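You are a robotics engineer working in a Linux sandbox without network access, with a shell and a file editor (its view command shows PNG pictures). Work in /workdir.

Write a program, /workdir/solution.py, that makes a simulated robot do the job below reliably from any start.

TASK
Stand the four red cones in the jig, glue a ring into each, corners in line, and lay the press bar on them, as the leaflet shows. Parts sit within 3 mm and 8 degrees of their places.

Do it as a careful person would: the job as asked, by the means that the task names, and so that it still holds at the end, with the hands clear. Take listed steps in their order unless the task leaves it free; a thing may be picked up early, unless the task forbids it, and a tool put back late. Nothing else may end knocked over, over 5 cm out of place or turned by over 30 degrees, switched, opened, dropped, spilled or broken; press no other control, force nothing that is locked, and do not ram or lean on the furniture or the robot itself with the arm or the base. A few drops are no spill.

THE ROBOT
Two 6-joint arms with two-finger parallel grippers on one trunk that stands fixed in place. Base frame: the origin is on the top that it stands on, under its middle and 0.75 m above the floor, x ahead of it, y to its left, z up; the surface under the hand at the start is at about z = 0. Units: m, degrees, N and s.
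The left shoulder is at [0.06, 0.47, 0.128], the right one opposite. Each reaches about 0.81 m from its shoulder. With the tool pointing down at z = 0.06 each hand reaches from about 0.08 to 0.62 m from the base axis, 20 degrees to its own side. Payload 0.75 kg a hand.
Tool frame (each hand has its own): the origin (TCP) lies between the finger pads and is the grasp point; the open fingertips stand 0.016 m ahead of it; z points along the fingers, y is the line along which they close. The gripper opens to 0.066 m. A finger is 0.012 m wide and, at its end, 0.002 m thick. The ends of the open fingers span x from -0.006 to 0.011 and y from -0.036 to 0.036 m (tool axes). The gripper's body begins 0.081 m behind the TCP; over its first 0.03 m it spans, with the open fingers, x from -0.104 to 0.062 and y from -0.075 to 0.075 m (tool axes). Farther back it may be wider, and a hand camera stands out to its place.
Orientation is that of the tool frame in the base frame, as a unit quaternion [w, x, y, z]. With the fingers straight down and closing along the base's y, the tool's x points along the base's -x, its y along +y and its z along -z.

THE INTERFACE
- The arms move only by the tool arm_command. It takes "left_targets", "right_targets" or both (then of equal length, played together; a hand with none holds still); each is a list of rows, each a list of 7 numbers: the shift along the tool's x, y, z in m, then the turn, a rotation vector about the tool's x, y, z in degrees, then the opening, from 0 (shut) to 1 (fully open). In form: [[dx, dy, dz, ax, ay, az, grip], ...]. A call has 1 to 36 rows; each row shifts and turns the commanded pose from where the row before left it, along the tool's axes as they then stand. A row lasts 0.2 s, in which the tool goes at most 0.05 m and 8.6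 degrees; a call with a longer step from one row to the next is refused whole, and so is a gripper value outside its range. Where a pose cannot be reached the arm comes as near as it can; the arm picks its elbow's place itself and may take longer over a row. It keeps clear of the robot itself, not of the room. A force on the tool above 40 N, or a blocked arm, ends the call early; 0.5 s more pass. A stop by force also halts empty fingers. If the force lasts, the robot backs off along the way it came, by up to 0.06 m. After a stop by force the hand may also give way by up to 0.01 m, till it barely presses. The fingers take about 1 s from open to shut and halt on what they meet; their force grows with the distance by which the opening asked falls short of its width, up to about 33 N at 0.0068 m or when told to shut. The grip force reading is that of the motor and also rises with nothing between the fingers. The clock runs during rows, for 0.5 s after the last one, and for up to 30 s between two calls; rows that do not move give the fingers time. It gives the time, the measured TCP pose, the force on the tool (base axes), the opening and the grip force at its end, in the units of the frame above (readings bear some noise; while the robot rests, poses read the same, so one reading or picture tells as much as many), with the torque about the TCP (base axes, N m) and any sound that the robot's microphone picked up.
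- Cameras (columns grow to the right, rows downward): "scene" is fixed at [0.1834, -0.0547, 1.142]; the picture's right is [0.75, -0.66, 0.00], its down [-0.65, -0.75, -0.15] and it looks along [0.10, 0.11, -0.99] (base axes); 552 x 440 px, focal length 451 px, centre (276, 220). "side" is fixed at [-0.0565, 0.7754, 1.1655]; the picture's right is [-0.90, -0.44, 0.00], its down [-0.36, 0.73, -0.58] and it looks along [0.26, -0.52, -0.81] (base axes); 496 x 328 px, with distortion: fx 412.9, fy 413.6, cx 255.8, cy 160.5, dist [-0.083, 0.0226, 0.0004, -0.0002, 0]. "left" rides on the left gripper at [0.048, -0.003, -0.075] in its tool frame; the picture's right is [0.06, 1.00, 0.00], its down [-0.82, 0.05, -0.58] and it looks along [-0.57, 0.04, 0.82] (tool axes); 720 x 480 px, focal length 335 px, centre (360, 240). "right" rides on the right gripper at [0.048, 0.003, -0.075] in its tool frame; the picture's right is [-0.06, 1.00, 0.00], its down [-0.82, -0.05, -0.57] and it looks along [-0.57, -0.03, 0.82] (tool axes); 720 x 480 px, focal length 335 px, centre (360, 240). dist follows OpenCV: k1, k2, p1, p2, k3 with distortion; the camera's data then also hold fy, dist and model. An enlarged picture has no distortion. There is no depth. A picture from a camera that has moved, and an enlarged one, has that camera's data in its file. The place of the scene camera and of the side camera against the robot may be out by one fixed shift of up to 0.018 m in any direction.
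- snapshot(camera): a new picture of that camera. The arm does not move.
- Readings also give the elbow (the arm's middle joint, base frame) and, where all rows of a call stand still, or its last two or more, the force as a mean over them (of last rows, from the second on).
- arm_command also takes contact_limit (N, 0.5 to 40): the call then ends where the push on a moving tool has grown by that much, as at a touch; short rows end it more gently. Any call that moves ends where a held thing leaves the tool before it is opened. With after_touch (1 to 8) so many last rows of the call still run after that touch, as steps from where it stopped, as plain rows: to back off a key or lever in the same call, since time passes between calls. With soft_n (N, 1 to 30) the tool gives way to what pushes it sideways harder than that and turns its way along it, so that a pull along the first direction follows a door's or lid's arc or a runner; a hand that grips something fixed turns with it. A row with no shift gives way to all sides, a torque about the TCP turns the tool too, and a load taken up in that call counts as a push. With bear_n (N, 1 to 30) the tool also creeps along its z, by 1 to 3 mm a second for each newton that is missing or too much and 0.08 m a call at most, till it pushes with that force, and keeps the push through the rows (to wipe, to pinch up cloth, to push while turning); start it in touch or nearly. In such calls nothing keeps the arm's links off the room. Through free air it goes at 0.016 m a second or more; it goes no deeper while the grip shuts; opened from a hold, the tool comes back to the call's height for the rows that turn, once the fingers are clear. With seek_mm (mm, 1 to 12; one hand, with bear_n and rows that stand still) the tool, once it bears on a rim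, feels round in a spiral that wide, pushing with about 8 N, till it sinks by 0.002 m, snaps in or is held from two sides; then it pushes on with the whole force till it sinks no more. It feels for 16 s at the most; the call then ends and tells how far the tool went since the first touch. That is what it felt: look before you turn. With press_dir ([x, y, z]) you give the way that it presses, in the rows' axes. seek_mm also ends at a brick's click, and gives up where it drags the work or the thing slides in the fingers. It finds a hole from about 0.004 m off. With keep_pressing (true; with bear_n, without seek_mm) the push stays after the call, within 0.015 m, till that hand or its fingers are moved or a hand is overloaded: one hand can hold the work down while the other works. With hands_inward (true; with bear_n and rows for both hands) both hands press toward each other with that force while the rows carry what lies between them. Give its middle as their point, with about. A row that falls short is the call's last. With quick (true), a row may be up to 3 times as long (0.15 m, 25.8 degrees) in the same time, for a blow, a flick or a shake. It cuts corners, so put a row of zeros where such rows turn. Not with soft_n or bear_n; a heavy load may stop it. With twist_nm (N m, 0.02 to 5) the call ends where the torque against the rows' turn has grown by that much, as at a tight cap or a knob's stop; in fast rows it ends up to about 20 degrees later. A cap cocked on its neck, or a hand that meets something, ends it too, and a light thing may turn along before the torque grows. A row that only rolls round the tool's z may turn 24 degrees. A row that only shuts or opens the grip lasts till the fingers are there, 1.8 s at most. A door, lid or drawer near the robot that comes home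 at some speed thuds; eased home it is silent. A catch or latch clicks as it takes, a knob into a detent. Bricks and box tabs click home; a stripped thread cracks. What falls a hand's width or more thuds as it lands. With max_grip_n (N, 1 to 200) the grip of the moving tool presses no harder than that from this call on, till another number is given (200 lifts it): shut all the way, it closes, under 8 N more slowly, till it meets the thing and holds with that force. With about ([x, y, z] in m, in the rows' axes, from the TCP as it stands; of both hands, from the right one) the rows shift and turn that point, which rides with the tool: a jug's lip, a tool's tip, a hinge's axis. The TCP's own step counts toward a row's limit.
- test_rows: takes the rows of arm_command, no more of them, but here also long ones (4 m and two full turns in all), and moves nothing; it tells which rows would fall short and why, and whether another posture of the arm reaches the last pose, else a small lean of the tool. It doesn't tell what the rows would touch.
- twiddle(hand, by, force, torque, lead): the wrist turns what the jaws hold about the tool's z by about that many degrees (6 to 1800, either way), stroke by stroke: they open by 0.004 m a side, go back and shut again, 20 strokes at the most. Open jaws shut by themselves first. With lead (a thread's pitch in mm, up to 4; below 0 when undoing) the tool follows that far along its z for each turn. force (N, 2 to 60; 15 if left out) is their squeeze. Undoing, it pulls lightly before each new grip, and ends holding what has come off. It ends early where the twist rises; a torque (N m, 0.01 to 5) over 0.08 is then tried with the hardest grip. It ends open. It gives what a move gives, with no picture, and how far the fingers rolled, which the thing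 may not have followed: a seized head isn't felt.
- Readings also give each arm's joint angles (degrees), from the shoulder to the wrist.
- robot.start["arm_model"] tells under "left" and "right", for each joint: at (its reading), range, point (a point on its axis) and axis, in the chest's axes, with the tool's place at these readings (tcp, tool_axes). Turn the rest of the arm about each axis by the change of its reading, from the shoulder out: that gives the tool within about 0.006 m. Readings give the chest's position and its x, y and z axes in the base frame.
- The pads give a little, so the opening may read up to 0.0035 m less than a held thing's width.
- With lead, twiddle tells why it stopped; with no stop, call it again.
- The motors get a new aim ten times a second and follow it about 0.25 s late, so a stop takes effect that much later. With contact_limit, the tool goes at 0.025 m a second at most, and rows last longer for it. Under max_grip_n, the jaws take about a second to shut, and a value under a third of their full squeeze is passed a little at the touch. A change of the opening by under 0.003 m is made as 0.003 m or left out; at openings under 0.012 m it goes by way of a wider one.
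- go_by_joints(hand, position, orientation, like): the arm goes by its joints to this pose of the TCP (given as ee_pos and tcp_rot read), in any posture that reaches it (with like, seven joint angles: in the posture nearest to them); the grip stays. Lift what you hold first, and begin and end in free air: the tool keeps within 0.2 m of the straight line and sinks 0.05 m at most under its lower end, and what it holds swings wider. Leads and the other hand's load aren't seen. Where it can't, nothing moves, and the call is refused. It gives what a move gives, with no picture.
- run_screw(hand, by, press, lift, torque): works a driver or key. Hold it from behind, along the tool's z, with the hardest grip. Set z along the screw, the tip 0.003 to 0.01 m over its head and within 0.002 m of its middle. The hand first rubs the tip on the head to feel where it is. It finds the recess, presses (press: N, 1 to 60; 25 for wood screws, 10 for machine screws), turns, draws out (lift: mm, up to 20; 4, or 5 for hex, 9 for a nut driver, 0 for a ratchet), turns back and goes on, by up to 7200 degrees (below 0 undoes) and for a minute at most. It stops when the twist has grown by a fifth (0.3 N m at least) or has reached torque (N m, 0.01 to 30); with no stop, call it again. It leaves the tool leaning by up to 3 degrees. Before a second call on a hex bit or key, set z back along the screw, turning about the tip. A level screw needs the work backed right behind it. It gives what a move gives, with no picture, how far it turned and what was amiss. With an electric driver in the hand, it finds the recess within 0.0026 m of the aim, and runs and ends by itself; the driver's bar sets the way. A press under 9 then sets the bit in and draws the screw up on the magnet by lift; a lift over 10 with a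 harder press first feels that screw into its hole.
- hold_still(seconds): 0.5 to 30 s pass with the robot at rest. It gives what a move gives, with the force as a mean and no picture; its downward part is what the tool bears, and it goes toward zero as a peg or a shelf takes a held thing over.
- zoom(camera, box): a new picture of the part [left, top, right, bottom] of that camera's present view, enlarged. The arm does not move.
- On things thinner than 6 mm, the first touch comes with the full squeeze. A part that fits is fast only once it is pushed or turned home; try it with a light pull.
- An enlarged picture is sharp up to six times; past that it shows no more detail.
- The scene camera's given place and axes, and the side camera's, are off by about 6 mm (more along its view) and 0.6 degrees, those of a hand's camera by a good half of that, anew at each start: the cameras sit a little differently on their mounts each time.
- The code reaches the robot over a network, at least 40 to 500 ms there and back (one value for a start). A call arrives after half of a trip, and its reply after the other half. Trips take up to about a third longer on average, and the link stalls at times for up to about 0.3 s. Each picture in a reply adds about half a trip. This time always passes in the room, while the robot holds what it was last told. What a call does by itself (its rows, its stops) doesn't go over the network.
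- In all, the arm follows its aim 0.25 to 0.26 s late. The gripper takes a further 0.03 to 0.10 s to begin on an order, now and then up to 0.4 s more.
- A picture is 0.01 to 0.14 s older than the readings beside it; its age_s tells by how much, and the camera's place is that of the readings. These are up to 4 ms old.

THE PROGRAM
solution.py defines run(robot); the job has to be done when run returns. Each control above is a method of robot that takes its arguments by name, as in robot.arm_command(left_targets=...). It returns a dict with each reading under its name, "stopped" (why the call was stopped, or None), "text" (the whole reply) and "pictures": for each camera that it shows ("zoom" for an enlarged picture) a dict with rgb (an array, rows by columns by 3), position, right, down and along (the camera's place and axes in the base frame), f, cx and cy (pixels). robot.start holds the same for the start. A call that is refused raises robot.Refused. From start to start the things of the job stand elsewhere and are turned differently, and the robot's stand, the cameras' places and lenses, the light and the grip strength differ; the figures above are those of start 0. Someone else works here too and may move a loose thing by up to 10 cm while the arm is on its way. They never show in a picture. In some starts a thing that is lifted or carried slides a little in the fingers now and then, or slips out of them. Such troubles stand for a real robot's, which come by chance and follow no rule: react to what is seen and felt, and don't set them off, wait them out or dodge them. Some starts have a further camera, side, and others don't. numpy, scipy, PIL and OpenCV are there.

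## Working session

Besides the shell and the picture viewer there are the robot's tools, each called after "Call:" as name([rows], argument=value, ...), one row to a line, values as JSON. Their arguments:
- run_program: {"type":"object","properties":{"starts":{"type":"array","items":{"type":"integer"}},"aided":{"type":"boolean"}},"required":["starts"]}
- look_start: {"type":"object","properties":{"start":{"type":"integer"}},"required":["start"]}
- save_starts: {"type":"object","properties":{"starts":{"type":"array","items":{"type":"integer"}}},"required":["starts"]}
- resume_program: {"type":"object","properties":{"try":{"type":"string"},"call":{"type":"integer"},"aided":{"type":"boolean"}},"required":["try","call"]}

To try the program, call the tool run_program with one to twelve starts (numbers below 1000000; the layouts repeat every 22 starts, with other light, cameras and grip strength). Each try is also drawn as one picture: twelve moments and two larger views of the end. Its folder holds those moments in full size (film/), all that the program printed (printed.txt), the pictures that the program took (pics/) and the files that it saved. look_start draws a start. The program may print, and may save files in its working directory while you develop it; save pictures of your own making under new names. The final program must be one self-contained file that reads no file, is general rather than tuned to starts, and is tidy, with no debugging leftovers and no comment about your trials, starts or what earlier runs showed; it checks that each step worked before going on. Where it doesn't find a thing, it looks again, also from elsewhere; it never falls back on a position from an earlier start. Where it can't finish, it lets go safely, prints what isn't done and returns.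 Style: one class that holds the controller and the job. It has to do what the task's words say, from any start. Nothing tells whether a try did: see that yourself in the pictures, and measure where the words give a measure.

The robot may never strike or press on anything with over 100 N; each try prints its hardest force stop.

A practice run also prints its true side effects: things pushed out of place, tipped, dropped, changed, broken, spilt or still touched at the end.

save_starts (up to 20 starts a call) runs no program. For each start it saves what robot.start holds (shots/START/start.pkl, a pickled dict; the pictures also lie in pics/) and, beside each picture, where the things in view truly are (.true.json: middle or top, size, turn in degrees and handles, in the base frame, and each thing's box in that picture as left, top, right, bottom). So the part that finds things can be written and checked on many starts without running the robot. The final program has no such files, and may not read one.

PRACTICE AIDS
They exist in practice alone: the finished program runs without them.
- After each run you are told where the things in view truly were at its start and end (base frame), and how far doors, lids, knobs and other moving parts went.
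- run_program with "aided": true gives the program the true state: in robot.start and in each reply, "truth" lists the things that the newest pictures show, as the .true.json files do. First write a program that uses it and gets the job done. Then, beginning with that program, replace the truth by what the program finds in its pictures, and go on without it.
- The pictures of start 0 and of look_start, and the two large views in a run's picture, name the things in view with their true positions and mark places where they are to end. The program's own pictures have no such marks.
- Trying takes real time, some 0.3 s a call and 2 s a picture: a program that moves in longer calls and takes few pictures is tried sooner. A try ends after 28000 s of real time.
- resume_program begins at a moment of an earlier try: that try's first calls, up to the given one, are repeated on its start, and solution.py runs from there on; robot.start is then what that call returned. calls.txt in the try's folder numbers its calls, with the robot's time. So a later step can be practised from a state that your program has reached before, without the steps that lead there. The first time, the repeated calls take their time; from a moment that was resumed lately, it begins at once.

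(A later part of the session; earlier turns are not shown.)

Call:
run_program(starts=[22,23,24,25,26,27,28,29,30,12,11,20], aided=true)

```text
start 22: the program ran to its end; ended at 621 s after 394 calls; force stops 0; side effects: none; picture: runs/041_start22/film.png
truly, at the start (base frame, m): red cone middle [0.27, 0.284, 0.018], turned 95.0 degrees; cream ring middle [0.182, -0.262, 0.008], turned 92.0 degrees; red cone middle [0.27, 0.396, 0.018], turned 86.0 degrees; cream ring middle [0.185, -0.372, 0.008], turned -83.0 degrees; red cone middle [0.4, 0.286, 0.018], turned 84.0 degrees; cream ring middle [0.506, -0.364, 0.008], turned 15.0 degrees; red cone middle [0.4, 0.394, 0.018], turned 93.0 degrees; cream ring middle [0.386, -0.395, 0.008], turned 18.0 degrees; press bar middle [0.405, -0.015, 0.024], turned -93.0 degrees; gel glue bottle middle [0.354, -0.291, 0.054], turned -110.0 degrees; brown roof middle [0.323, 0.756, 0.05], turned -60.0 degrees
truly, at the end (base frame, m): red cone middle [0.283, 0.12, 0.067], turned 90.0 degrees; cream ring middle [0.283, -0.079, 0.109], turned 31.0 degrees; red cone middle [0.283, -0.08, 0.067], turned -30.0 degrees; cream ring middle [0.283, -0.18, 0.109], turned -30.0 degrees; red cone middle [0.283, 0.02, 0.067], turned 30.0 degrees; cream ring middle [0.283, 0.12, 0.109], turned 30.0 degrees; red cone middle [0.283, -0.18, 0.067], turned -30.0 degrees; cream ring middle [0.283, 0.02, 0.109], turned 30.0 degrees; press bar middle [0.284, -0.031, 0.141], turned -90.0 degrees; gel glue bottle middle [0.352, -0.288, 0.054], turned -108.0 degrees

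start 23: the program ran to its end; ended at 582 s after 362 calls; force stops 0; side effects: none; picture: runs/041_start23/film.png
truly, at the start (base frame, m): red cone middle [0.27, 0.234, 0.018], turned 95.0 degrees; cream ring middle [0.316, -0.388, 0.008], turned -51.0 degrees; red cone middle [0.27, 0.346, 0.018], turned 86.0 degrees; cream ring middle [0.214, -0.401, 0.008], turned 120.0 degrees; red cone middle [0.4, 0.236, 0.018], turned 84.0 degrees; cream ring middle [0.147, -0.124, 0.008], turned 174.0 degrees; red cone middle [0.4, 0.344, 0.018], turned 93.0 degrees; cream ring middle [0.514, -0.376, 0.008], turned -126.0 degrees; press bar middle [0.41, -0.066, 0.024], turned -95.0 degrees; gel glue bottle middle [0.389, -0.347, 0.054], turned -95.0 degrees; brown roof middle [0.323, 0.706, 0.05], turned -60.0 degrees
truly, at the end (base frame, m): red cone middle [0.283, 0.07, 0.067], turned 90.0 degrees; cream ring middle [0.283, 0.071, 0.109], turned -30.0 degrees; red cone middle [0.283, -0.03, 0.067], turned -30.0 degrees; cream ring middle [0.282, -0.231, 0.109], turned -151.0 degrees; red cone middle [0.283, -0.13, 0.067], turned -30.0 degrees; cream ring middle [0.283, -0.13, 0.109], turned 90.0 degrees; red cone middle [0.283, -0.23, 0.067], turned 30.0 degrees; cream ring middle [0.283, -0.03, 0.109], turned -90.0 degrees; press bar middle [0.283, -0.079, 0.141], turned -90.0 degrees; gel glue bottle middle [0.391, -0.339, 0.054], turned -98.0 degrees; brown roof middle [0.323, 0.706, 0.05], turned -60.0 degrees

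start 24: the program ran to its end; ended at 575 s after 361 calls; force stops 0; side effects: none; picture: runs/041_start24/film.png
truly, at the start (base frame, m): red cone middle [0.27, 0.284, 0.018], turned 95.0 degrees; cream ring middle [0.206, -0.421, 0.008], turned 2.0 degrees; red cone middle [0.27, 0.396, 0.018], turned 86.0 degrees; cream ring middle [0.283, -0.504, 0.008], turned 176.0 degrees; red cone middle [0.4, 0.286, 0.018], turned 84.0 degrees; cream ring middle [0.14, -0.294, 0.008], turned -39.0 degrees; red cone middle [0.4, 0.394, 0.018], turned 93.0 degrees; cream ring middle [0.308, -0.352, 0.008], turned -145.0 degrees; press bar middle [0.404, -0.023, 0.024], turned 90.0 degrees; gel glue bottle middle [0.435, -0.333, 0.054], turned -107.0 degrees
truly, at the end (base frame, m): red cone middle [0.283, 0.12, 0.067], turned 90.0 degrees; cream ring middle [0.283, -0.18, 0.109], turned 90.0 degrees; red cone middle [0.283, 0.02, 0.067], turned -30.0 degrees; cream ring middle [0.284, 0.019, 0.109], turned -150.0 degrees; red cone middle [0.283, -0.08, 0.067], turned -30.0 degrees; cream ring middle [0.282, -0.08, 0.109], turned -150.0 degrees; red cone middle [0.283, -0.18, 0.067], turned 30.0 degrees; cream ring middle [0.283, 0.12, 0.109], turned -150.0 degrees; press bar middle [0.282, -0.031, 0.141], turned 90.0 degrees; gel glue bottle middle [0.438, -0.324, 0.054], turned -111.0 degrees

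start 25: the program ran to its end; ended at 530 s after 353 calls; force stops 0; side effects: none; picture: runs/041_start25/film.png
truly, at the start (base frame, m): red cone middle [0.27, 0.284, 0.018], turned 95.0 degrees; cream ring middle [0.262, -0.551, 0.008], turned -120.0 degrees; red cone middle [0.27, 0.396, 0.018], turned 86.0 degrees; cream ring middle [0.092, -0.165, 0.008], turned 15.0 degrees; red cone middle [0.4, 0.286, 0.018], turned 84.0 degrees; cream ring middle [0.392, -0.394, 0.008], turned 175.0 degrees; red cone middle [0.4, 0.394, 0.018], turned 93.0 degrees; cream ring middle [0.23, -0.387, 0.008], turned -62.0 degrees; press bar middle [0.378, -0.034, 0.024], turned -90.0 degrees; gel glue bottle middle [0.35, -0.31, 0.054], turned -92.0 degrees
truly, at the end (base frame, m): red cone middle [0.283, 0.12, 0.067], turned 90.0 degrees; cream ring middle [0.284, -0.081, 0.109], turned -89.0 degrees; red cone middle [0.283, 0.02, 0.067], turned -30.0 degrees; cream ring middle [0.282, 0.02, 0.109], turned -30.0 degrees; red cone middle [0.283, -0.08, 0.067], turned -30.0 degrees; cream ring middle [0.283, 0.12, 0.109], turned 150.0 degrees; red cone middle [0.283, -0.18, 0.067], turned 30.0 degrees; cream ring middle [0.283, -0.18, 0.109], turned -30.0 degrees; press bar middle [0.284, -0.03, 0.142], turned -90.0 degrees; gel glue bottle middle [0.35, -0.305, 0.054], turned -91.0 degrees

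start 26: the program ran to its end; ended at 526 s after 358 calls; force stops 0; side effects: none; picture: runs/041_start26/film.png
truly, at the start (base frame, m): red cone middle [0.27, 0.284, 0.018], turned 95.0 degrees; cream ring middle [0.13, -0.001, 0.008], turned -94.0 degrees; red cone middle [0.27, 0.396, 0.018], turned 86.0 degrees; cream ring middle [0.151, -0.349, 0.008], turned 12.0 degrees; red cone middle [0.4, 0.286, 0.018], turned 84.0 degrees; cream ring middle [0.25, -0.361, 0.008], turned 41.0 degrees; red cone middle [0.4, 0.394, 0.018], turned 93.0 degrees; cream ring middle [0.337, -0.492, 0.008], turned 22.0 degrees; press bar middle [0.412, -0.024, 0.024], turned -96.0 degrees; gel glue bottle middle [0.447, -0.332, 0.054], turned -122.0 degrees; brown roof middle [0.323, 0.756, 0.05], turned -60.0 degrees; grey battlement middle [0.228, 0.775, 0.029], turned -90.0 degrees
truly, at the end (base frame, m): red cone middle [0.283, 0.12, 0.067], turned 90.0 degrees; cream ring middle [0.283, -0.08, 0.109], turned -150.0 degrees; red cone middle [0.283, 0.02, 0.067], turned -30.0 degrees; cream ring middle [0.283, -0.18, 0.109], turned 30.0 degrees; red cone middle [0.283, -0.08, 0.067], turned -30.0 degrees; cream ring middle [0.283, 0.121, 0.109], turned 31.0 degrees; red cone middle [0.283, -0.18, 0.067], turned 30.0 degrees; cream ring middle [0.282, 0.021, 0.109], turned 29.0 degrees; press bar middle [0.284, -0.029, 0.142], turned -90.0 degrees; gel glue bottle middle [0.455, -0.338, 0.054], turned -74.0 degrees

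start 27: the program ran to its end; ended at 610 s after 354 calls; force stops 0; side effects: none; picture: runs/041_start27/film.png
truly, at the start (base frame, m): red cone middle [0.27, 0.284, 0.018], turned 95.0 degrees; cream ring middle [0.442, -0.372, 0.008], turned -110.0 degrees; red cone middle [0.27, 0.396, 0.018], turned 86.0 degrees; cream ring middle [0.137, -0.335, 0.008], turned 98.0 degrees; red cone middle [0.4, 0.286, 0.018], turned 84.0 degrees; cream ring middle [0.255, -0.361, 0.008], turned -62.0 degrees; red cone middle [0.4, 0.394, 0.018], turned 93.0 degrees; cream ring middle [0.35, -0.548, 0.008], turned -20.0 degrees; press bar middle [0.421, -0.013, 0.024], turned -90.0 degrees; gel glue bottle middle [0.4, -0.274, 0.054], turned -92.0 degrees
truly, at the end (base frame, m): red cone middle [0.283, 0.12, 0.067], turned 90.0 degrees; cream ring middle [0.283, 0.12, 0.109], turned -90.0 degrees; red cone middle [0.283, 0.02, 0.067], turned -30.0 degrees; cream ring middle [0.283, -0.18, 0.109], turned 150.0 degrees; red cone middle [0.283, -0.08, 0.067], turned -29.0 degrees; cream ring middle [0.283, 0.02, 0.109], turned -91.0 degrees; red cone middle [0.283, -0.18, 0.067], turned 30.0 degrees; cream ring middle [0.283, -0.079, 0.109], turned 31.0 degrees; press bar middle [0.284, -0.03, 0.141], turned -90.0 degrees; gel glue bottle middle [0.402, -0.27, 0.054], turned -95.0 degrees

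start 28: the program ran to its end; ended at 628 s after 390 calls; force stops 0; side effects: none; picture: runs/041_start28/film.png
truly, at the start (base frame, m): red cone middle [0.27, 0.234, 0.018], turned 95.0 degrees; cream ring middle [0.082, -0.274, 0.008], turned -137.0 degrees; red cone middle [0.27, 0.346, 0.018], turned 86.0 degrees; cream ring middle [0.525, -0.454, 0.008], turned 98.0 degrees; red cone middle [0.4, 0.236, 0.018], turned 84.0 degrees; cream ring middle [0.346, -0.396, 0.008], turned 36.0 degrees; red cone middle [0.4, 0.344, 0.018], turned 93.0 degrees; cream ring middle [0.182, -0.186, 0.008], turned -79.0 degrees; press bar middle [0.428, -0.056, 0.024], turned -94.0 degrees; gel glue bottle middle [0.538, -0.293, 0.054], turned -105.0 degrees
truly, at the end (base frame, m): red cone middle [0.283, -0.03, 0.067], turned -30.0 degrees; cream ring middle [0.283, -0.13, 0.109], turned -150.0 degrees; red cone middle [0.283, -0.13, 0.067], turned -30.0 degrees; cream ring middle [0.284, 0.071, 0.109], turned 150.0 degrees; red cone middle [0.283, 0.07, 0.067], turned 90.0 degrees; cream ring middle [0.283, -0.03, 0.109], turned 90.0 degrees; red cone middle [0.283, -0.23, 0.067], turned 30.0 degrees; cream ring middle [0.283, -0.23, 0.109], turned -150.0 degrees; press bar middle [0.283, -0.08, 0.141], turned -90.0 degrees; brown roof middle [0.323, 0.706, 0.05], turned -60.0 degrees; grey battlement middle [0.228, 0.725, 0.029], turned -90.0 degrees
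Trouble: the bottle slipped out of the fingers

start 29: the program ran to its end; ended at 644 s after 336 calls; force stops 0; side effects: none; picture: runs/041_start29/film.png
truly, at the start (base frame, m): red cone middle [0.22, 0.284, 0.018], turned 95.0 degrees; cream ring middle [0.48, -0.334, 0.008], turned -136.0 degrees; red cone middle [0.22, 0.396, 0.018], turned 86.0 degrees; cream ring middle [0.364, -0.354, 0.008], turned 49.0 degrees; red cone middle [0.35, 0.286, 0.018], turned 84.0 degrees; cream ring middle [0.163, -0.356, 0.008], turned -71.0 degrees; red cone middle [0.35, 0.394, 0.018], turned 93.0 degrees; cream ring middle [0.081, -0.122, 0.008], turned 34.0 degrees; press bar middle [0.347, -0.03, 0.024], turned -87.0 degrees; gel glue bottle middle [0.466, -0.22, 0.054], turned -53.0 degrees
truly, at the end (base frame, m): red cone middle [0.233, 0.12, 0.067], turned 90.0 degrees; cream ring middle [0.233, -0.079, 0.109], turned -29.0 degrees; red cone middle [0.233, -0.08, 0.067], turned -30.0 degrees; cream ring middle [0.234, 0.12, 0.109], turned 90.0 degrees; red cone middle [0.233, 0.02, 0.067], turned -30.0 degrees; cream ring middle [0.233, -0.18, 0.109], turned -31.0 degrees; red cone middle [0.233, -0.18, 0.067], turned -30.0 degrees; cream ring middle [0.233, 0.02, 0.109], turned -31.0 degrees; press bar middle [0.233, -0.031, 0.141], turned -90.0 degrees

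start 30: the program ran to its end; ended at 196 s after 169 calls; force stops 0; side effects: none; picture: runs/041_start30/film.png
truly, at the start (base frame, m): red cone middle [0.27, 0.284, 0.018], turned 95.0 degrees; cream ring middle [0.05, -0.282, 0.008], turned 156.0 degrees; red cone middle [0.27, 0.396, 0.018], turned 86.0 degrees; cream ring middle [0.186, -0.378, 0.008], turned 74.0 degrees; red cone middle [0.4, 0.286, 0.018], turned 84.0 degrees; cream ring middle [0.083, -0.131, 0.008], turned 151.0 degrees; red cone middle [0.4, 0.394, 0.018], turned 93.0 degrees; cream ring middle [0.522, -0.343, 0.008], turned 0.0 degrees; press bar middle [0.409, -0.02, 0.024], turned -99.0 degrees; gel glue bottle middle [0.364, -0.342, 0.054], turned -78.0 degrees
truly, at the end (base frame, m): red cone middle [0.247, 0.284, 0.018], turned 89.0 degrees; cream ring middle [0.05, -0.282, 0.008], turned 156.0 degrees; red cone middle [0.283, -0.08, 0.067], turned -30.0 degrees; cream ring middle [0.186, -0.378, 0.008], turned 74.0 degrees; red cone middle [0.283, -0.18, 0.067], turned -30.0 degrees; cream ring middle [0.083, -0.131, 0.008], turned 151.0 degrees; red cone middle [0.327, 0.322, 0.02], turned 112.0 degrees; cream ring middle [0.522, -0.343, 0.008], turned 0.0 degrees; press bar middle [0.409, -0.02, 0.024], turned -99.0 degrees; gel glue bottle middle [0.364, -0.342, 0.054], turned -78.0 degrees
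Trouble: the cone 1 slipped out of the fingers
Trouble: neither hand has a way to take a cone
Trouble: neither hand has a way to take a cone
Trouble: neither hand has a way to take a cone
Trouble: neither hand has a way to take a cone
Trouble: neither hand has a way to take a cone
Trouble: neither hand has a way to take a cone
Trouble: neither hand has a way to take a cone
Trouble: neither hand has a way to take a cone
Trouble: neither hand has a way to take a cone
Trouble: neither hand has a way to take a cone
Trouble: neither hand has a way to take a cone
Trouble: neither hand has a way to take a cone
Trouble: neither hand has a way to take a cone
Not done: stand a cone in socket 3
Not done: stand a cone in socket 4
Not done: glue a ring into cone 4
Not done: glue a ring into cone 3
Not done: glue a ring into cone 2
Not done: glue a ring into cone 1
Not done: lay the press bar on the rings

start 12: the program ran to its end; ended at 536 s after 352 calls; force stops 0; side effects: none; picture: runs/041_start12/film.png
truly, at the start (base frame, m): red cone middle [0.22, 0.234, 0.018], turned 95.0 degrees; cream ring middle [0.082, -0.233, 0.008], turned -175.0 degrees; red cone middle [0.22, 0.346, 0.018], turned 86.0 degrees; cream ring middle [0.213, -0.491, 0.008], turned 170.0 degrees; red cone middle [0.35, 0.236, 0.018], turned 84.0 degrees; cream ring middle [0.322, -0.376, 0.008], turned 120.0 degrees; red cone middle [0.35, 0.344, 0.018], turned 93.0 degrees; cream ring middle [0.433, -0.465, 0.008], turned 38.0 degrees; press bar middle [0.348, -0.058, 0.024], turned -91.0 degrees; brown roof middle [0.273, 0.706, 0.05], turned -60.0 degrees; gel glue bottle middle [0.476, -0.293, 0.054], turned -106.0 degrees; grey battlement middle [0.178,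 0.725, 0.029], turned -90.0 degrees
truly, at the end (base frame, m): red cone middle [0.233, 0.07, 0.067], turned 90.0 degrees; cream ring middle [0.233, -0.129, 0.109], turned 150.0 degrees; red cone middle [0.233, -0.03, 0.067], turned -30.0 degrees; cream ring middle [0.233, -0.229, 0.109], turned -90.0 degrees; red cone middle [0.233, -0.13, 0.067], turned -30.0 degrees; cream ring middle [0.233, -0.03, 0.109], turned 150.0 degrees; red cone middle [0.233, -0.23, 0.067], turned 30.0 degrees; cream ring middle [0.233, 0.071, 0.109], turned 90.0 degrees; press bar middle [0.232, -0.08, 0.141], turned -90.0 degrees; brown roof middle [0.273, 0.706, 0.05], turned -60.0 degrees

start 11: the program ran to its end; ended at 602 s after 332 calls; force stops 0; side effects: none; picture: runs/041_start11/film.png
truly, at the start (base frame, m): red cone middle [0.27, 0.284, 0.018], turned 95.0 degrees; cream ring middle [0.175, 0.004, 0.008], turned -75.0 degrees; red cone middle [0.27, 0.396, 0.018], turned 86.0 degrees; cream ring middle [0.283, -0.444, 0.008], turned 128.0 degrees; red cone middle [0.4, 0.286, 0.018], turned 84.0 degrees; cream ring middle [0.434, -0.365, 0.008], turned 8.0 degrees; red cone middle [0.4, 0.394, 0.018], turned 93.0 degrees; cream ring middle [0.228, -0.336, 0.008], turned 105.0 degrees; press bar middle [0.398, -0.008, 0.024], turned -96.0 degrees; gel glue bottle middle [0.356, -0.274, 0.054], turned -108.0 degrees
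truly, at the end (base frame, m): red cone middle [0.283, 0.12, 0.067], turned 90.0 degrees; cream ring middle [0.175, 0.004, 0.008], turned -75.0 degrees; red cone middle [0.283, 0.02, 0.067], turned -30.0 degrees; cream ring middle [0.283, 0.02, 0.109], turned 150.0 degrees; red cone middle [0.283, -0.08, 0.067], turned -30.0 degrees; cream ring middle [0.283, 0.12, 0.109], turned 31.0 degrees; red cone middle [0.283, -0.18, 0.067], turned 30.0 degrees; cream ring middle [0.228, -0.336, 0.008], turned 105.0 degrees; press bar middle [0.398, -0.008, 0.024], turned -96.0 degrees; gel glue bottle middle [0.34, -0.243, 0.018], turned -114.0 degrees
Trouble: the bottle slipped out of the fingers
Trouble: the bottle doesn't stay in one place
Trouble: the bottle doesn't stay in one place
Trouble: neither hand has a way to take a bottle
Trouble: neither hand has a way to take a bottle
Trouble: neither hand has a way to take a bottle
Trouble: neither hand has a way to take a bottle
Trouble: neither hand has a way to take a bottle
Trouble: neither hand has a way to take a bottle
Trouble: neither hand has a way to take a bottle
Trouble: neither hand has a way to take a bottle
Trouble: neither hand has a way to take a bottle
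Trouble: neither hand has a way to take a bottle
Trouble: neither hand has a way to take a bottle
Not done: stand the glue bottle in its place
Not done: glue a ring into cone 2
Not done: glue a ring into cone 1
Not done: lay the press bar on the rings

start 20: the program ran to its end; ended at 594 s after 362 calls; force stops 0; side effects: none; picture: runs/041_start20/film.png
truly, at the start (base frame, m): red cone middle [0.27, 0.284, 0.018], turned 95.0 degrees; cream ring middle [0.163, -0.332, 0.008], turned 128.0 degrees; red cone middle [0.27, 0.396, 0.018], turned 86.0 degrees; cream ring middle [0.11, -0.081, 0.008], turned 0.0 degrees; red cone middle [0.4, 0.286, 0.018], turned 84.0 degrees; cream ring middle [0.275, -0.361, 0.008], turned -117.0 degrees; red cone middle [0.4, 0.394, 0.018], turned 93.0 degrees; cream ring middle [0.376, -0.445, 0.008], turned 167.0 degrees; press bar middle [0.388, -0.006, 0.024], turned -86.0 degrees; gel glue bottle middle [0.444, -0.339, 0.054], turned -67.0 degrees
truly, at the end (base frame, m): red cone middle [0.283, 0.12, 0.067], turned 90.0 degrees; cream ring middle [0.282, -0.179, 0.109], turned 29.0 degrees; red cone middle [0.283, -0.08, 0.067], turned -30.0 degrees; cream ring middle [0.283, -0.08, 0.109], turned -30.0 degrees; red cone middle [0.283, 0.02, 0.067], turned -30.0 degrees; cream ring middle [0.284, 0.021, 0.109], turned -151.0 degrees; red cone middle [0.283, -0.18, 0.067], turned -30.0 degrees; cream ring middle [0.283, 0.12, 0.109], turned 150.0 degrees; press bar middle [0.284, -0.029, 0.141], turned -90.0 degrees; gel glue bottle middle [0.453, -0.338, 0.054], turned -69.0 degrees
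```

```bash
cd /workdir && ls && ls runs | tail -20 && wc -l src/*.py && cat lg && cat mk.sh
```

```text
dev
lg
mk.sh
pics
runs
shots
solution.py
src
src_v1
src_v2
start0
v
039_start11
039_start12
039_start15
039_start19
039_start20
039_start21
039_start8
040_start20
041_start11
041_start12
041_start20
041_start22
041_start23
041_start24
041_start25
041_start26
041_start27
041_start28
041_start29
041_start30
   15 src/a_head.py
   82 src/b_geom.py
  169 src/c_models.py
  280 src/d_vision.py
  125 src/e_arm.py
  587 src/f_core.py
  485 src/g_job.py
 1743 total
#!/bin/bash
# lg run [width]
grep -v -e creep -e TEXT /workdir/runs/$1/log.txt | sed -e 's/  */ /g' -e 's/\[ /[/g' -e 's/ \]/]/g' | cut -c1-${2:-170}
#!/bin/bash
# mk.sh final | mk.sh [experiment.py]
cd /workdir
if [ "$1" = final ]; then cat src/*.py > solution.py; else cat src/*.py dev/harness.py $1 > solution.py; fi
python3 -c "import ast;ast.parse(open('solution.py').read())"
```

```bash
cd /workdir && cat src/a_head.py src/b_geom.py src/c_models.py
```

```text
"""Stand four cones in the jig, glue a ring into each and lay the press bar on them.

Every part is found by fitting the edges of a solid model to the pictures. The same fits
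calibrate the arms, whose readings differ from where the hands truly are.
Lengths are in metres, angles in degrees; a twist is three degrees and three millimetres.
"""
import itertools
from functools import partial
from types import SimpleNamespace as Record

import cv2
import numpy as np
from scipy.spatial import ConvexHull
from scipy.spatial.transform import Rotation

# ---------------------------------------------------------------- geometry

X, Y, Z = np.eye(3)
inv = np.linalg.inv
norm = np.linalg.norm


def turn(vector):
    """Rotation matrix of a rotation vector."""
    return Rotation.from_rotvec(np.asarray(vector, float), degrees=True).as_matrix()


def rotvec(matrix):
    return Rotation.from_matrix(matrix[:3, :3]).as_rotvec(degrees=True)


def pose(position=(0, 0, 0), rotation=np.eye(3)):
    frame = np.eye(4)
    frame[:3, :3], frame[:3, 3] = rotation, position
    return frame


def spin(vector):
    return pose(rotation=turn(vector))


def carry(frame, points):
    return np.asarray(points) @ frame[:3, :3].T + frame[:3, 3]


def from_twist(twist):
    return pose(np.asarray(twist[3:]) / 1000, turn(twist[:3]))


def to_twist(frame):
    return np.r_[rotvec(frame), frame[:3, 3] * 1000]


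def adjoint(frame):
    """Maps a small twist from the given frame into its parent."""
    rotation = frame[:3, :3]
    lever = np.cross(frame[:3, 3] * 1000 * np.pi / 180, rotation.T).T
    return np.block([[rotation, np.zeros((3, 3))], [lever, rotation]])


def spread(*sigmas):
    """Covariance of independent errors."""
    return np.diag(np.square(np.maximum(sigmas, 1e-3)))


def heading(vector):
    return np.degrees(np.arctan2(vector[1], vector[0]))


def angle_between(a, b):
    return np.degrees(np.arctan2(norm(np.cross(a, b)), np.dot(a, b)))


def wrap(angle, period=360.0):
    return (angle + period / 2) % period - period / 2


def tool_axes(yaw, pitch=0.0, roll=0.0):
    """Fingers down, leant forward by pitch toward the heading yaw, then rolled."""
    return turn(yaw * Z) @ turn((180 - pitch) * Y) @ turn(roll * Z)


def raised(frame, height):
    return pose(height * Z) @ frame


def ramp(value, low, high):
    return np.clip((value - low) / (high - low), 0, 1)


def between(first, last, count):
    """So many poses along the straight way from the first to the last, which is among them."""
    shift, swing = last[:3, 3] - first[:3, 3], rotvec(inv(first) @ last)
    return [pose(first[:3, 3] + share * shift, first[:3, :3] @ turn(share * swing))
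            for share in np.arange(1, count + 1) / count]


# ---------------------------------------------------------------- solid models (given in mm)

def circle(radius, z, count=24, y=0.0, phase=0.0, depth=None):
    angles = np.radians(phase + np.arange(count) * 360 / count)
    return np.c_[radius * np.cos(angles), y + (depth or radius) * np.sin(angles), np.full(count, z)]


def hexagon(radius, z, y=0.0):
    """Corners on the y axis, flats facing x."""
    return circle(radius, z, 6, y, 30)


def block(xs, ys, zs):
    return np.array([[x, y, z] for x in xs for y in ys for z in zs], float)


def solid(colour, *points, marks=(), drawn=None, creases=True):
    """Convex hull of the points with its edges; marks are closed lines on its upper face.

    drawn picks, by their two ends, the edges that are modelled well enough to be fitted.
    Without creases, only the outline and the marks are.
    """
    points = np.vstack(points)
    hull = ConvexHull(points)
    normals = hull.equations[:, :3]
    ends, sides = [], []
    for face, corners in enumerate(hull.simplices):
        for k, other in enumerate(hull.neighbors[face]):
            edge = points[np.delete(corners, k)]
            if other > face and normals[face] @ normals[other] < 0.99999:
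                if drawn is None or drawn(edge):
                    ends.append(edge)
                    sides.append((normals[face], normals[other]))
    creased = [creases and a @ b < 0.8 for a, b in sides]
    for line in marks:
        ends += list(np.stack([line, np.roll(line, -1, 0)], 1))
        sides += [(Z, Z)] * len(line)
        creased += [True] * len(line)
    return Record(colour=colour, ends=np.reshape(ends, (-1, 2, 3)) / 1000,
                  sides=np.reshape(sides, (-1, 2, 3)), creased=np.array(creased, bool),
                  planes=np.unique(hull.equations.round(6), axis=0) / [1, 1, 1, 1000],
                  corners=points / 1000)


SOCKET_Y = np.array([-0.15, -0.05, 0.05, 0.15])
SOCKET_TOP, PIN_Y, PIN_TOP = 0.0645, 0.212, 0.155
JIG = [solid("brown", block((-42, 42), (-235, 235), (0, 12)), drawn=lambda e: e[:, 2].min() > 1)]
JIG += [solid("blue", circle(33.6, 12, y=y), circle(29.1, 64.5, y=y),
              marks=[hexagon(21.6, 64.5, y)], drawn=lambda e: e[:, 2].max() > 13)
        for y in SOCKET_Y * 1000]
JIG += [solid("any", circle(5, 22, 16, y), circle(5, 153, 16, y), circle(4, 155, 16, y),
              drawn=lambda e: e[:, 2].max() > 23) for y in (-212, 212)]
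JIG += [solid("any", circle(11, 12, y=y), circle(11, 22, y=y), drawn=lambda e: e[:, 2].max() > 13)
        for y in (-212, 212)]

# The cone's origin is the middle of its mouth, its tip on -z.
CONE = [solid("red", hexagon(41, 0), hexagon(2.3, -99))]

RING = [solid("cream", circle(15, 0), *(circle(radius, z, 6, phase=phase) for z in (14.5, 16)
                                        for radius, phase in ((29.8, 10), (32.6, 30), (29.8, 50))),
              marks=[circle(13.6, 5.2, 16)], drawn=lambda e: e[:, 2].min() > 14, creases=False)]

BAR = [solid("steel", block((-13.8, 13.8), (-228, 228), (12, 24)),
             marks=[circle(6.4, 24, 16, y) for y in (-212, 212)]),
       solid("slate", *(block((x - 11, 11 - x), (y - 34.8, 34.8 - y), (24, 48 - z))
                        for x, y, z in {*itertools.permutations((0, 3.3, 3.3)),
                                        *itertools.permutations((1, 1, 3.3))}), creases=False)]
BAR += [solid("any", circle(27, 0, y=y), circle(27, 2, y=y), circle(10, 10, y=y),
              drawn=lambda e: False) for y in SOCKET_Y * 1000]

BOTTLE = [solid("any", circle(17, 0, depth=11.5), circle(17, 50, depth=11.5), circle(6.8, 63),
                drawn=lambda e: e[:, 2].max() < 1 or np.ptp(e[:, 2]) > 1),
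          solid("yellow", circle(7.4, 63, 16), circle(7.4, 72, 16), circle(3.4, 75.4, 16)),
          solid("yellow", circle(3.4, 75.4, 12), circle(0.7, 108, 12))]
NOZZLE = pose((0, 0, 0.108))
HOLES = np.array([[0, -PIN_Y, 0.012], [0, PIN_Y, 0.012]])
CLOSE_UPS = {"bottle": [NOZZLE[:3, 3]], "bar": HOLES}


# What stands round the work: the robot's own pole and bases, and, from the jig, the bench's walls.
FLOOR = [solid("any", block((-300, 1000), (-1200, 1200), (-100, 0)))]
STAND = [solid("any", circle(radius, 0, 12), circle(radius, top, 12))
         for radius, top in ((24, 1100), (55, 40))]
BASE = [solid("any", circle(radius, 0, 12), circle(radius, top, 12))
        for radius, top in ((100, 22), (62, 165))]
# An arm refuses to bring its hand, by its own readings, into this room round its base.
NO_ENTRY = [solid("any", circle(radius, 0), circle(radius, top))
            for radius, top in ((122, 73), (65, 205))]
WALLS = [solid("any", block((-700, 600), (-800, -625), (-100, 1000))),
         solid("any", block((430, 600), (-800, 1200), (-100, 1000)))]
LEAFLET = [solid("any", block((225, 430), (-310, 310), [0]), block((345, 430), (-310, 310), [250]))]


def edge_balls(parts):
    """Small balls along a model's outline, to stand for it while it is carried."""
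    points = []
    for part in parts:
        for corner, other in itertools.combinations(part.corners[::1 + len(part.corners) // 14], 2):
            points += list(np.linspace(corner, other, 2 + int(norm(other - corner) / 0.02)))
    points = np.array(points)
    outermost = np.argsort(-norm(points - points.mean(0), axis=1))
    _, first = np.unique((points[outermost] / 0.02).round(), axis=0, return_index=True)
    return np.c_[points[outermost][first], np.full(len(first), 0.001)]


def rest(height, headings, place=np.eye(4)):
    """A way to lie: the height of the thing's coloured patch, the turns to try, and its pose
    from the spot on the bench under that patch."""
    return Record(height=height, headings=sorted(headings, key=abs), place=place)


def kind(parts, count, colour, radius, *rests, usual=0.75, least=30, rough=0.004, vague=(0,) * 6):
    """A sort of thing, which shows as a patch of a colour and radius; its first rest is the usual one.

    usual is the share of its edges that a good fit finds; a view must show at least so many points
    of them. rough is the share by which its distance, judged by its size, may be out, and vague
    a twist of it that the scene camera can't tell.
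    """
    return Record(parts=parts, count=count, colour=colour, radius=radius, rests=rests, usual=usual,
                  least=least, rough=rough, vague=vague, balls=edge_balls(parts))


KINDS = {
    "jig": kind(JIG, 1, "blue", 0.03, rest(0.05, [0], pose((0, 0.05, 0))), usual=0.7),
    "cone": kind(CONE, 4, "red", 0.03,
                 rest(0.03, range(-180, 180, 24), pose((0.027, 0, 0.0336), turn(71.3 * Y)))),
    "bar": kind(BAR, 1, "slate", 0.014, rest(0.045, range(-90, 90, 10)),
                rest(0.17, range(-30, 31, 10), pose(0.125 * Z)), usual=0.7,
                vague=(0, 15, 0, -6.3, 0, 0)),
    "ring": kind(RING, 4, "cream", 0.028, rest(0.015, (0, 20, 40)), least=20, rough=0.015),
    "bottle": kind(BOTTLE, 1, "yellow", 0.009, rest(0.055, (45, 90, 135, 180)),
                   rest(0.011, range(-180, 180, 20), pose((0, 0.075, 0.0112), turn(90 * X))),
                   usual=0.65, least=10, rough=0.06),
}


def label_of(name):
    return name.split()[0]


def kind_of(name):
    return KINDS[label_of(name)]


def names_of(label):
    count = KINDS[label].count
    return [label] if count == 1 else [f"{label} {k + 1}" for k in range(count)]


def mirrored(width, colour, points, **options):
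    """A pair of finger solids at an opening, in the tool frame."""
    points = np.array(points, float) + [0, width * 500, 0]
    return [solid(colour, points * [1, side, 1], **options) for side in (-1, 1)]


def fingertips(width):
    """The outline of the fingers' ends."""
    points = [[8.9, 0, 16], [-1.1, 0, 16], [8.9, 1.5, 16], [-1.1, 1.5, 16],
              [-10.6, 0, -45], [-10.6, 20, -45], [18.6, 0, -30], [18.6, 20, -30]]
    return mirrored(width, "dark", points, drawn=lambda e: e[:, 2].max() > 0, creases=False)


def finger_shadow(width):
    """A little more than the fingers cover in their camera's picture."""
    return mirrored(width, "dark", np.vstack([block((-2.3, 10), (-1, 2.5), [17]),
                                              block((-13, 21), (-1, 21), [-30]),
                                              block((-17, 29), (-1, 21), [-62])]))
```

```bash
cd /workdir && cat src/d_vision.py
```

```text
# ---------------------------------------------------------------- pictures

def camera_pose(picture):
    axes = np.array([picture["right"], picture["down"], picture["along"]]).T
    return pose(picture["position"], Rotation.from_matrix(axes).as_matrix())


def lens_of(picture):
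    return dict(f=picture["f"], centre=np.array([picture["cx"], picture["cy"]]),
                size=np.array(picture["rgb"].shape[1::-1]))


def white_of(picture):
    """Colour of the bench in a picture, scaled to a mean of one."""
    view = Record(frame=camera_pose(picture), **lens_of(picture))
    rgb = cv2.blur(picture["rgb"].astype(np.float32), (5, 5))[::4, ::4]
    pixels = np.dstack(np.meshgrid(np.arange(rgb.shape[1]), np.arange(rgb.shape[0]))) * 4.0
    spots = on_plane(view, pixels.reshape(-1, 2), 0.0)
    bench = rgb.reshape(-1, 3)[(abs(spots[:, 0] - 0.28) < 0.24) & (abs(spots[:, 1]) < 0.56)]
    if len(bench) < 200:
        bench = rgb.reshape(-1, 3)
    bench = bench[bench.sum(1) >= np.percentile(bench.sum(1), 60)]
    white = np.median(bench / bench.mean(1, keepdims=True), axis=0)
    return white.astype(np.float32)


def make_view(picture, white, frame):
    """A picture scaled so that the bench is about (1, 1, 1), with its camera."""
    rgb = cv2.GaussianBlur(picture["rgb"].astype(np.float32), (0, 0), 0.9) / white
    level = max(np.percentile(rgb[::4, ::4].mean(2), 80), 110.0)
    return Record(rgb=(rgb / level).astype(np.float32), frame=frame, maps={},
                  balls=np.zeros((0, 4)), **lens_of(picture))


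def colour_score(colour, rgb):
    """How well pixels match a named colour, from 0 to 1."""
    logs = np.log(rgb + 0.027)
    red, blue, level = logs[..., 0] - logs[..., 1], logs[..., 2] - logs[..., 1], rgb.mean(-1)
    lit = ramp(level, 0.16, 0.28)
    if colour == "red":
        return ramp(red, 0.3, 0.55) * ramp(blue, -0.4, -0.25)
    if colour == "blue":
        return ramp(blue - red, 0.18, 0.33) * ramp(level, 0.08, 0.16)
    if colour == "brown":
        return ramp(red, 0.05, 0.13) * ramp(-blue, 0.05, 0.13) * ramp(-red, -0.55, -0.35) * lit
    if colour == "cream":
        return ramp(-blue, 0.08, 0.15) * ramp(-red, -0.15, -0.09) * ramp(blue, -0.6, -0.45) * lit
    if colour == "yellow":
        return ramp(-blue, 0.4, 0.65) * ramp(-red, -0.5, -0.35) * lit
    if colour == "steel":
        bluish = ramp(blue - red, 0.02, 0.07) * ramp(red - blue, -0.33, -0.22)
        return np.maximum(bluish * ramp(level, 0.25, 0.4), ramp(level, 1.12, 1.25))
    if colour == "slate":
        return ramp(-level, -0.8, -0.55) * ramp(-abs(blue - red), -0.35, -0.25)
    if colour == "white":
        return ramp(-red, -0.3, -0.18) * ramp(blue, -0.3, -0.18) * ramp(level, 0.35, 0.5)
    if colour == "dark":
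        return ramp(-rgb.max(-1), -0.55, -0.33)
    return np.ones_like(level)


def colour_map(view, colour):
    if colour not in view.maps:
        view.maps[colour] = colour_score(colour, view.rgb)
    return view.maps[colour]


def project(view, points):
    """Pixels of points given in the camera's frame."""
    return points[..., :2] / np.maximum(points[..., 2:], 1e-3) * view.f + view.centre


def pixel_of(view, points):
    return project(view, carry(inv(view.frame), points))


def on_plane(view, pixels, height):
    """Where the rays through the pixels meet a level plane."""
    pixels = np.atleast_2d(pixels)
    rays = np.c_[(pixels - view.centre) / view.f, np.ones(len(pixels))] @ view.frame[:3, :3].T
    origin = view.frame[:3, 3]
    return origin + rays * ((height - origin[2]) / np.minimum(rays[:, 2:], -1e-6))


def in_picture(view, pixels, border=3):
    return ((pixels > border) & (pixels < view.size - border)).all(-1)


def look_up(image, pixels):
    pixels = (pixels - 0.5).astype(np.float32)
    return cv2.remap(image, pixels[..., 0], pixels[..., 1], cv2.INTER_LINEAR,
                     borderMode=cv2.BORDER_REPLICATE)


def hidden(part, points, eye):
    """Which points the part hides from the eye; all in the part's frame."""
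    near = points @ part.planes[:, :3].T + part.planes[:, 3] + 2e-4
    far = part.planes[:, :3] @ eye + part.planes[:, 3] + 2e-4
    crossing = near / np.where(near == far, 1e-9, near - far)
    enter = np.where(near > 0, np.where(far < 0, crossing, 2), 0).max(1)
    leave = np.where((near <= 0) & (far > 0), crossing, 1).min(1)
    return enter < leave


def behind_balls(view, points):
    """Which points, given in the camera's frame, the balls that stand for the arms hide."""
    distance = norm(points, axis=1, keepdims=True)
    ahead = points / distance @ view.balls[:, :3].T
    aside = (view.balls[:, :3] ** 2).sum(1) - ahead ** 2
    return ((aside < view.balls[:, 3] ** 2) & (ahead > 0) & (ahead < distance)).any(1)


def visible_edges(view, parts, relative, blockers=(), step=5.0):
    """Points along the edges that the camera sees of a model at a pose relative to it.

    blockers are pairs of another model and its pose relative to the camera.
    """
    eye = inv(relative)[:3, 3]
    points, normals, outer, owner = [], [], [], []
    for index, part in enumerate(parts):
        facing = np.einsum("ejk,ek->ej", part.sides, eye - part.ends[:, 0]) > 0
        rim = facing[:, 0] != facing[:, 1]
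        ends = carry(relative, part.ends)
        keep = (rim | (facing.all(1) & part.creased)) & (ends[..., 2].min(1) > 0.015)
        pixels = project(view, ends[keep])
        along = pixels[:, 1] - pixels[:, 0]
        length = norm(along, axis=1) + 1e-9
        across = along[:, ::-1] * [1, -1] / length[:, None]
        middle = part.corners.mean(0)
        inward = project(view, carry(relative, 0.98 * part.ends[keep, 0] + 0.02 * middle))
        across *= np.where((across * (inward - pixels[:, 0])).sum(1) > 0, -1, 1)[:, None]
        counts = np.clip(length / step, 1, 90).astype(int) * (length > 1)
        edge = np.repeat(np.arange(len(counts)), counts)
        share = (np.arange(len(edge)) - np.repeat(np.cumsum(counts) - counts, counts) + 0.5)
        share = (share / counts[edge])[:, None]
        points.append(part.ends[keep][edge, 0] * (1 - share) + part.ends[keep][edge, 1] * share)
        normals.append(across[edge])
        outer.append(rim[keep][edge])
        owner.append(np.full(len(edge), index))
    points, normals, outer, owner = map(np.concatenate, (points, normals, outer, owner))
    seen = in_picture(view, project(view, carry(relative, points)))
    seen &= ~behind_balls(view, carry(relative, points))
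    for index, part in enumerate(parts):
        seen[seen] = ~hidden(part, points[seen], eye) | (owner[seen] == index)
    for others, place in blockers:
        theirs = carry(inv(place) @ relative, points)
        for part in others:
            seen[seen] = ~hidden(part, theirs[seen], inv(place)[:3, 3])
    colours = np.array([part.colour for part in parts])[owner[seen]]
    return Record(points=points[seen], normals=normals[seen], outer=outer[seen], colours=colours)


def edge_evidence(view, edges, pixels, reach):
    """Strength of a fitting edge in the picture at offsets along each point's normal."""
    offsets = np.arange(-reach - 3, reach + 3.01, 0.5)
    lines = pixels[:, None] + offsets[:, None] * edges.normals[:, None]
    sideways = edges.normals[:, None, ::-1] * [1.5, -1.5]
    profile = sum(look_up(view.rgb, lines + k * sideways) for k in (-1, 0, 1)) / 3
    logs = np.log(profile + 0.15)
    change = logs[:, 7:-5] - logs[:, 5:-7]
    grey = change.mean(2, keepdims=True)
    slope = np.sqrt(grey[..., 0] ** 2 + 6 * ((change - grey) ** 2).sum(2))
    match = np.ones(profile.shape[:2], np.float32)
    for colour in set(edges.colours):
        match[edges.colours == colour] = colour_score(colour, profile[edges.colours == colour])
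    inside, outside = match[:, :-12], match[:, 12:]
    plain = (edges.colours == "any")[:, None]
    fitting = np.where(edges.outer[:, None], inside * (1 - 0.7 * outside),
                       0.7 * np.maximum(inside, outside))
    return offsets[6:-6], slope, np.where(plain, 0.5, fitting)


def match_edges(view, edges, pixels, reach):
    """The offset of the picture's edge from each point, and a weight for it."""
    offsets, slope, fitting = edge_evidence(view, edges, pixels, reach)
    strength = slope / (slope + 0.04) * (0.08 + 0.92 * fitting)
    peak = (slope[:, 1:-1] >= slope[:, 2:]) & (slope[:, 1:-1] > slope[:, :-2])
    score = peak * strength[:, 1:-1] * np.exp(-0.5 * (offsets[1:-1] / reach) ** 2)
    best, rows = score.argmax(1) + 1, np.arange(len(pixels))
    before, top, after = (slope[rows, best + k] for k in (-1, 0, 1))
    shift = np.clip(0.25 * (before - after) / np.minimum(before - 2 * top + after, -1e-6), -1, 1)
    return offsets[best] + shift, strength[rows, best] * (score.max(1) > 0.03)


def best_shift(view, edges, pixels, reach):
    """The shift in the picture, within reach, that lays the model's outline on its colour."""
    stride = max(1.5, reach / 22)
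    steps = np.arange(-reach, reach + 0.1, stride)
    shifts = np.dstack(np.meshgrid(steps, steps)).reshape(-1, 2)
    score = np.zeros(len(shifts))
    for colour in set(edges.colours) - {"any"}:
        pick = np.nonzero((edges.colours == colour) & edges.outer)[0]
        if len(pick):
            thin = 1 + len(pick) // 150
            pick = pick[::thin]
            image = cv2.GaussianBlur(colour_map(view, colour), (0, 0), stride)
            spots = pixels[pick] + shifts[:, None]
            gap = edges.normals[pick] * (1.5 + 1.5 * stride)
            score += thin * (look_up(image, spots - gap) - look_up(image, spots + gap)).sum(1)
    score *= 1 - 0.3 * (shifts ** 2).sum(1) / reach ** 2
    return shifts[score.argmax()], stride


def pixel_motion(view, relative, points):
    """Derivative of the points' pixels by a twist of the model."""
    base = project(view, carry(relative, points))
    moved = [project(view, carry(relative @ from_twist(0.01 * e), points)) for e in np.eye(6)]
    return (np.stack(moved, 2) - base[..., None]) * 100


def fit_once(view, parts, guess, doubt, blockers, start, slack):
    """One run of the edge fit, from coarse to fine, begun at the pose start."""
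    lost = Record(share=0.0, count=0, merit=0.0)
    edges = visible_edges(view, parts, start, blockers)
    if len(edges.points) < 12:
        return lost
    prior, relative = inv(doubt), start
    motion = pixel_motion(view, start, edges.points)
    sigma = np.sqrt(np.median(np.einsum("nik,kl,nil->n", motion, doubt, motion)))
    reach = float(np.clip(slack * sigma, 3, 110))
    if reach > 7:
        shift, stride = best_shift(view, edges, project(view, carry(start, edges.points)), reach)
        mean = motion.mean(0)
        gain = doubt @ mean.T @ inv(mean @ doubt @ mean.T + np.eye(2))
        relative = start @ from_twist(gain @ shift)
        reach = min(reach, 6 + 2 * stride + reach / 10)
    for _ in range(16):
        edges = visible_edges(view, parts, relative, blockers)
        if len(edges.points) < 12:
            return lost
        pixels = project(view, carry(relative, edges.points))
        offsets, weights = match_edges(view, edges, pixels, np.ceil(reach))
        slopes = np.einsum("ni,nik->nk", edges.normals, pixel_motion(view, relative, edges.points))
        strayed, step = to_twist(inv(guess) @ relative), np.zeros(6)
        for scale in (1.0, 0.5, 0.3, 0.25):
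            misses = offsets - slopes @ step
            trust = weights / (1 + (misses / max(scale * reach, 0.6)) ** 2) ** 2
            information = (slopes.T * trust) @ slopes * 0.5
            step = np.linalg.solve(information + prior,
                                   0.5 * slopes.T @ (trust * offsets) - prior @ strayed)
        relative = relative @ from_twist(step)
        moved = np.sqrt(np.mean((slopes @ step) ** 2))
        if reach <= 2 and moved < 0.15:
            break
        reach = max(2, reach * (0.75 if moved < reach / 5 else 0.9))
    found = (abs(offsets - slopes @ step) < 1.3) & (weights > 0.12)
    return Record(relative=relative, information=information, pull=prior @ (strayed + step),
                  share=float(found.mean()), count=int(found.sum()), merit=float(trust.mean()))


def fit_model(view, parts, guess, doubt, blockers=(), good=0.7, tries=6, slack=2.5):
    """Fits a model's edges to the view, from a guess of its pose relative to the camera.

    doubt is the guess's covariance, as a twist of the model. Gives the pose, what the picture
    tells there (curvature and slope of the likelihood) and the share of the edges found.
    """
    best = fit_once(view, parts, guess, doubt, blockers, guess, slack)
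    strays = np.random.default_rng(0).standard_normal((tries // 2, 6)) @ np.linalg.cholesky(doubt).T
    for stray in np.stack([strays, -strays], 1).reshape(-1, 6):
        if best.share >= good:
            break
        other = fit_once(view, parts, guess, doubt, blockers, guess @ from_twist(stray), slack)
        if other.merit * other.count > best.merit * best.count:
            best = other
    return best


def colour_spots(view, colour, height, radius):
    """Places at a height over the bench, best first, where a patch of that colour and size lies."""
    cell = 0.004
    xs, ys = np.meshgrid(np.arange(-0.05, 0.66, cell), np.arange(-0.7, 0.62, cell))
    plane = np.dstack([xs, ys, np.full(xs.shape, height)])
    pixels = pixel_of(view, plane)
    plan = look_up(colour_map(view, colour), pixels) * in_picture(view, pixels, 0)
    near, far = (cv2.GaussianBlur(plan, (0, 0), k * radius / cell) for k in (0.7, 1.6))
    patch = near - far
    peaks = (patch > 0.07) & (patch >= cv2.dilate(patch, np.ones((11, 11))))
    return plane[peaks][np.argsort(-patch[peaks])]
```

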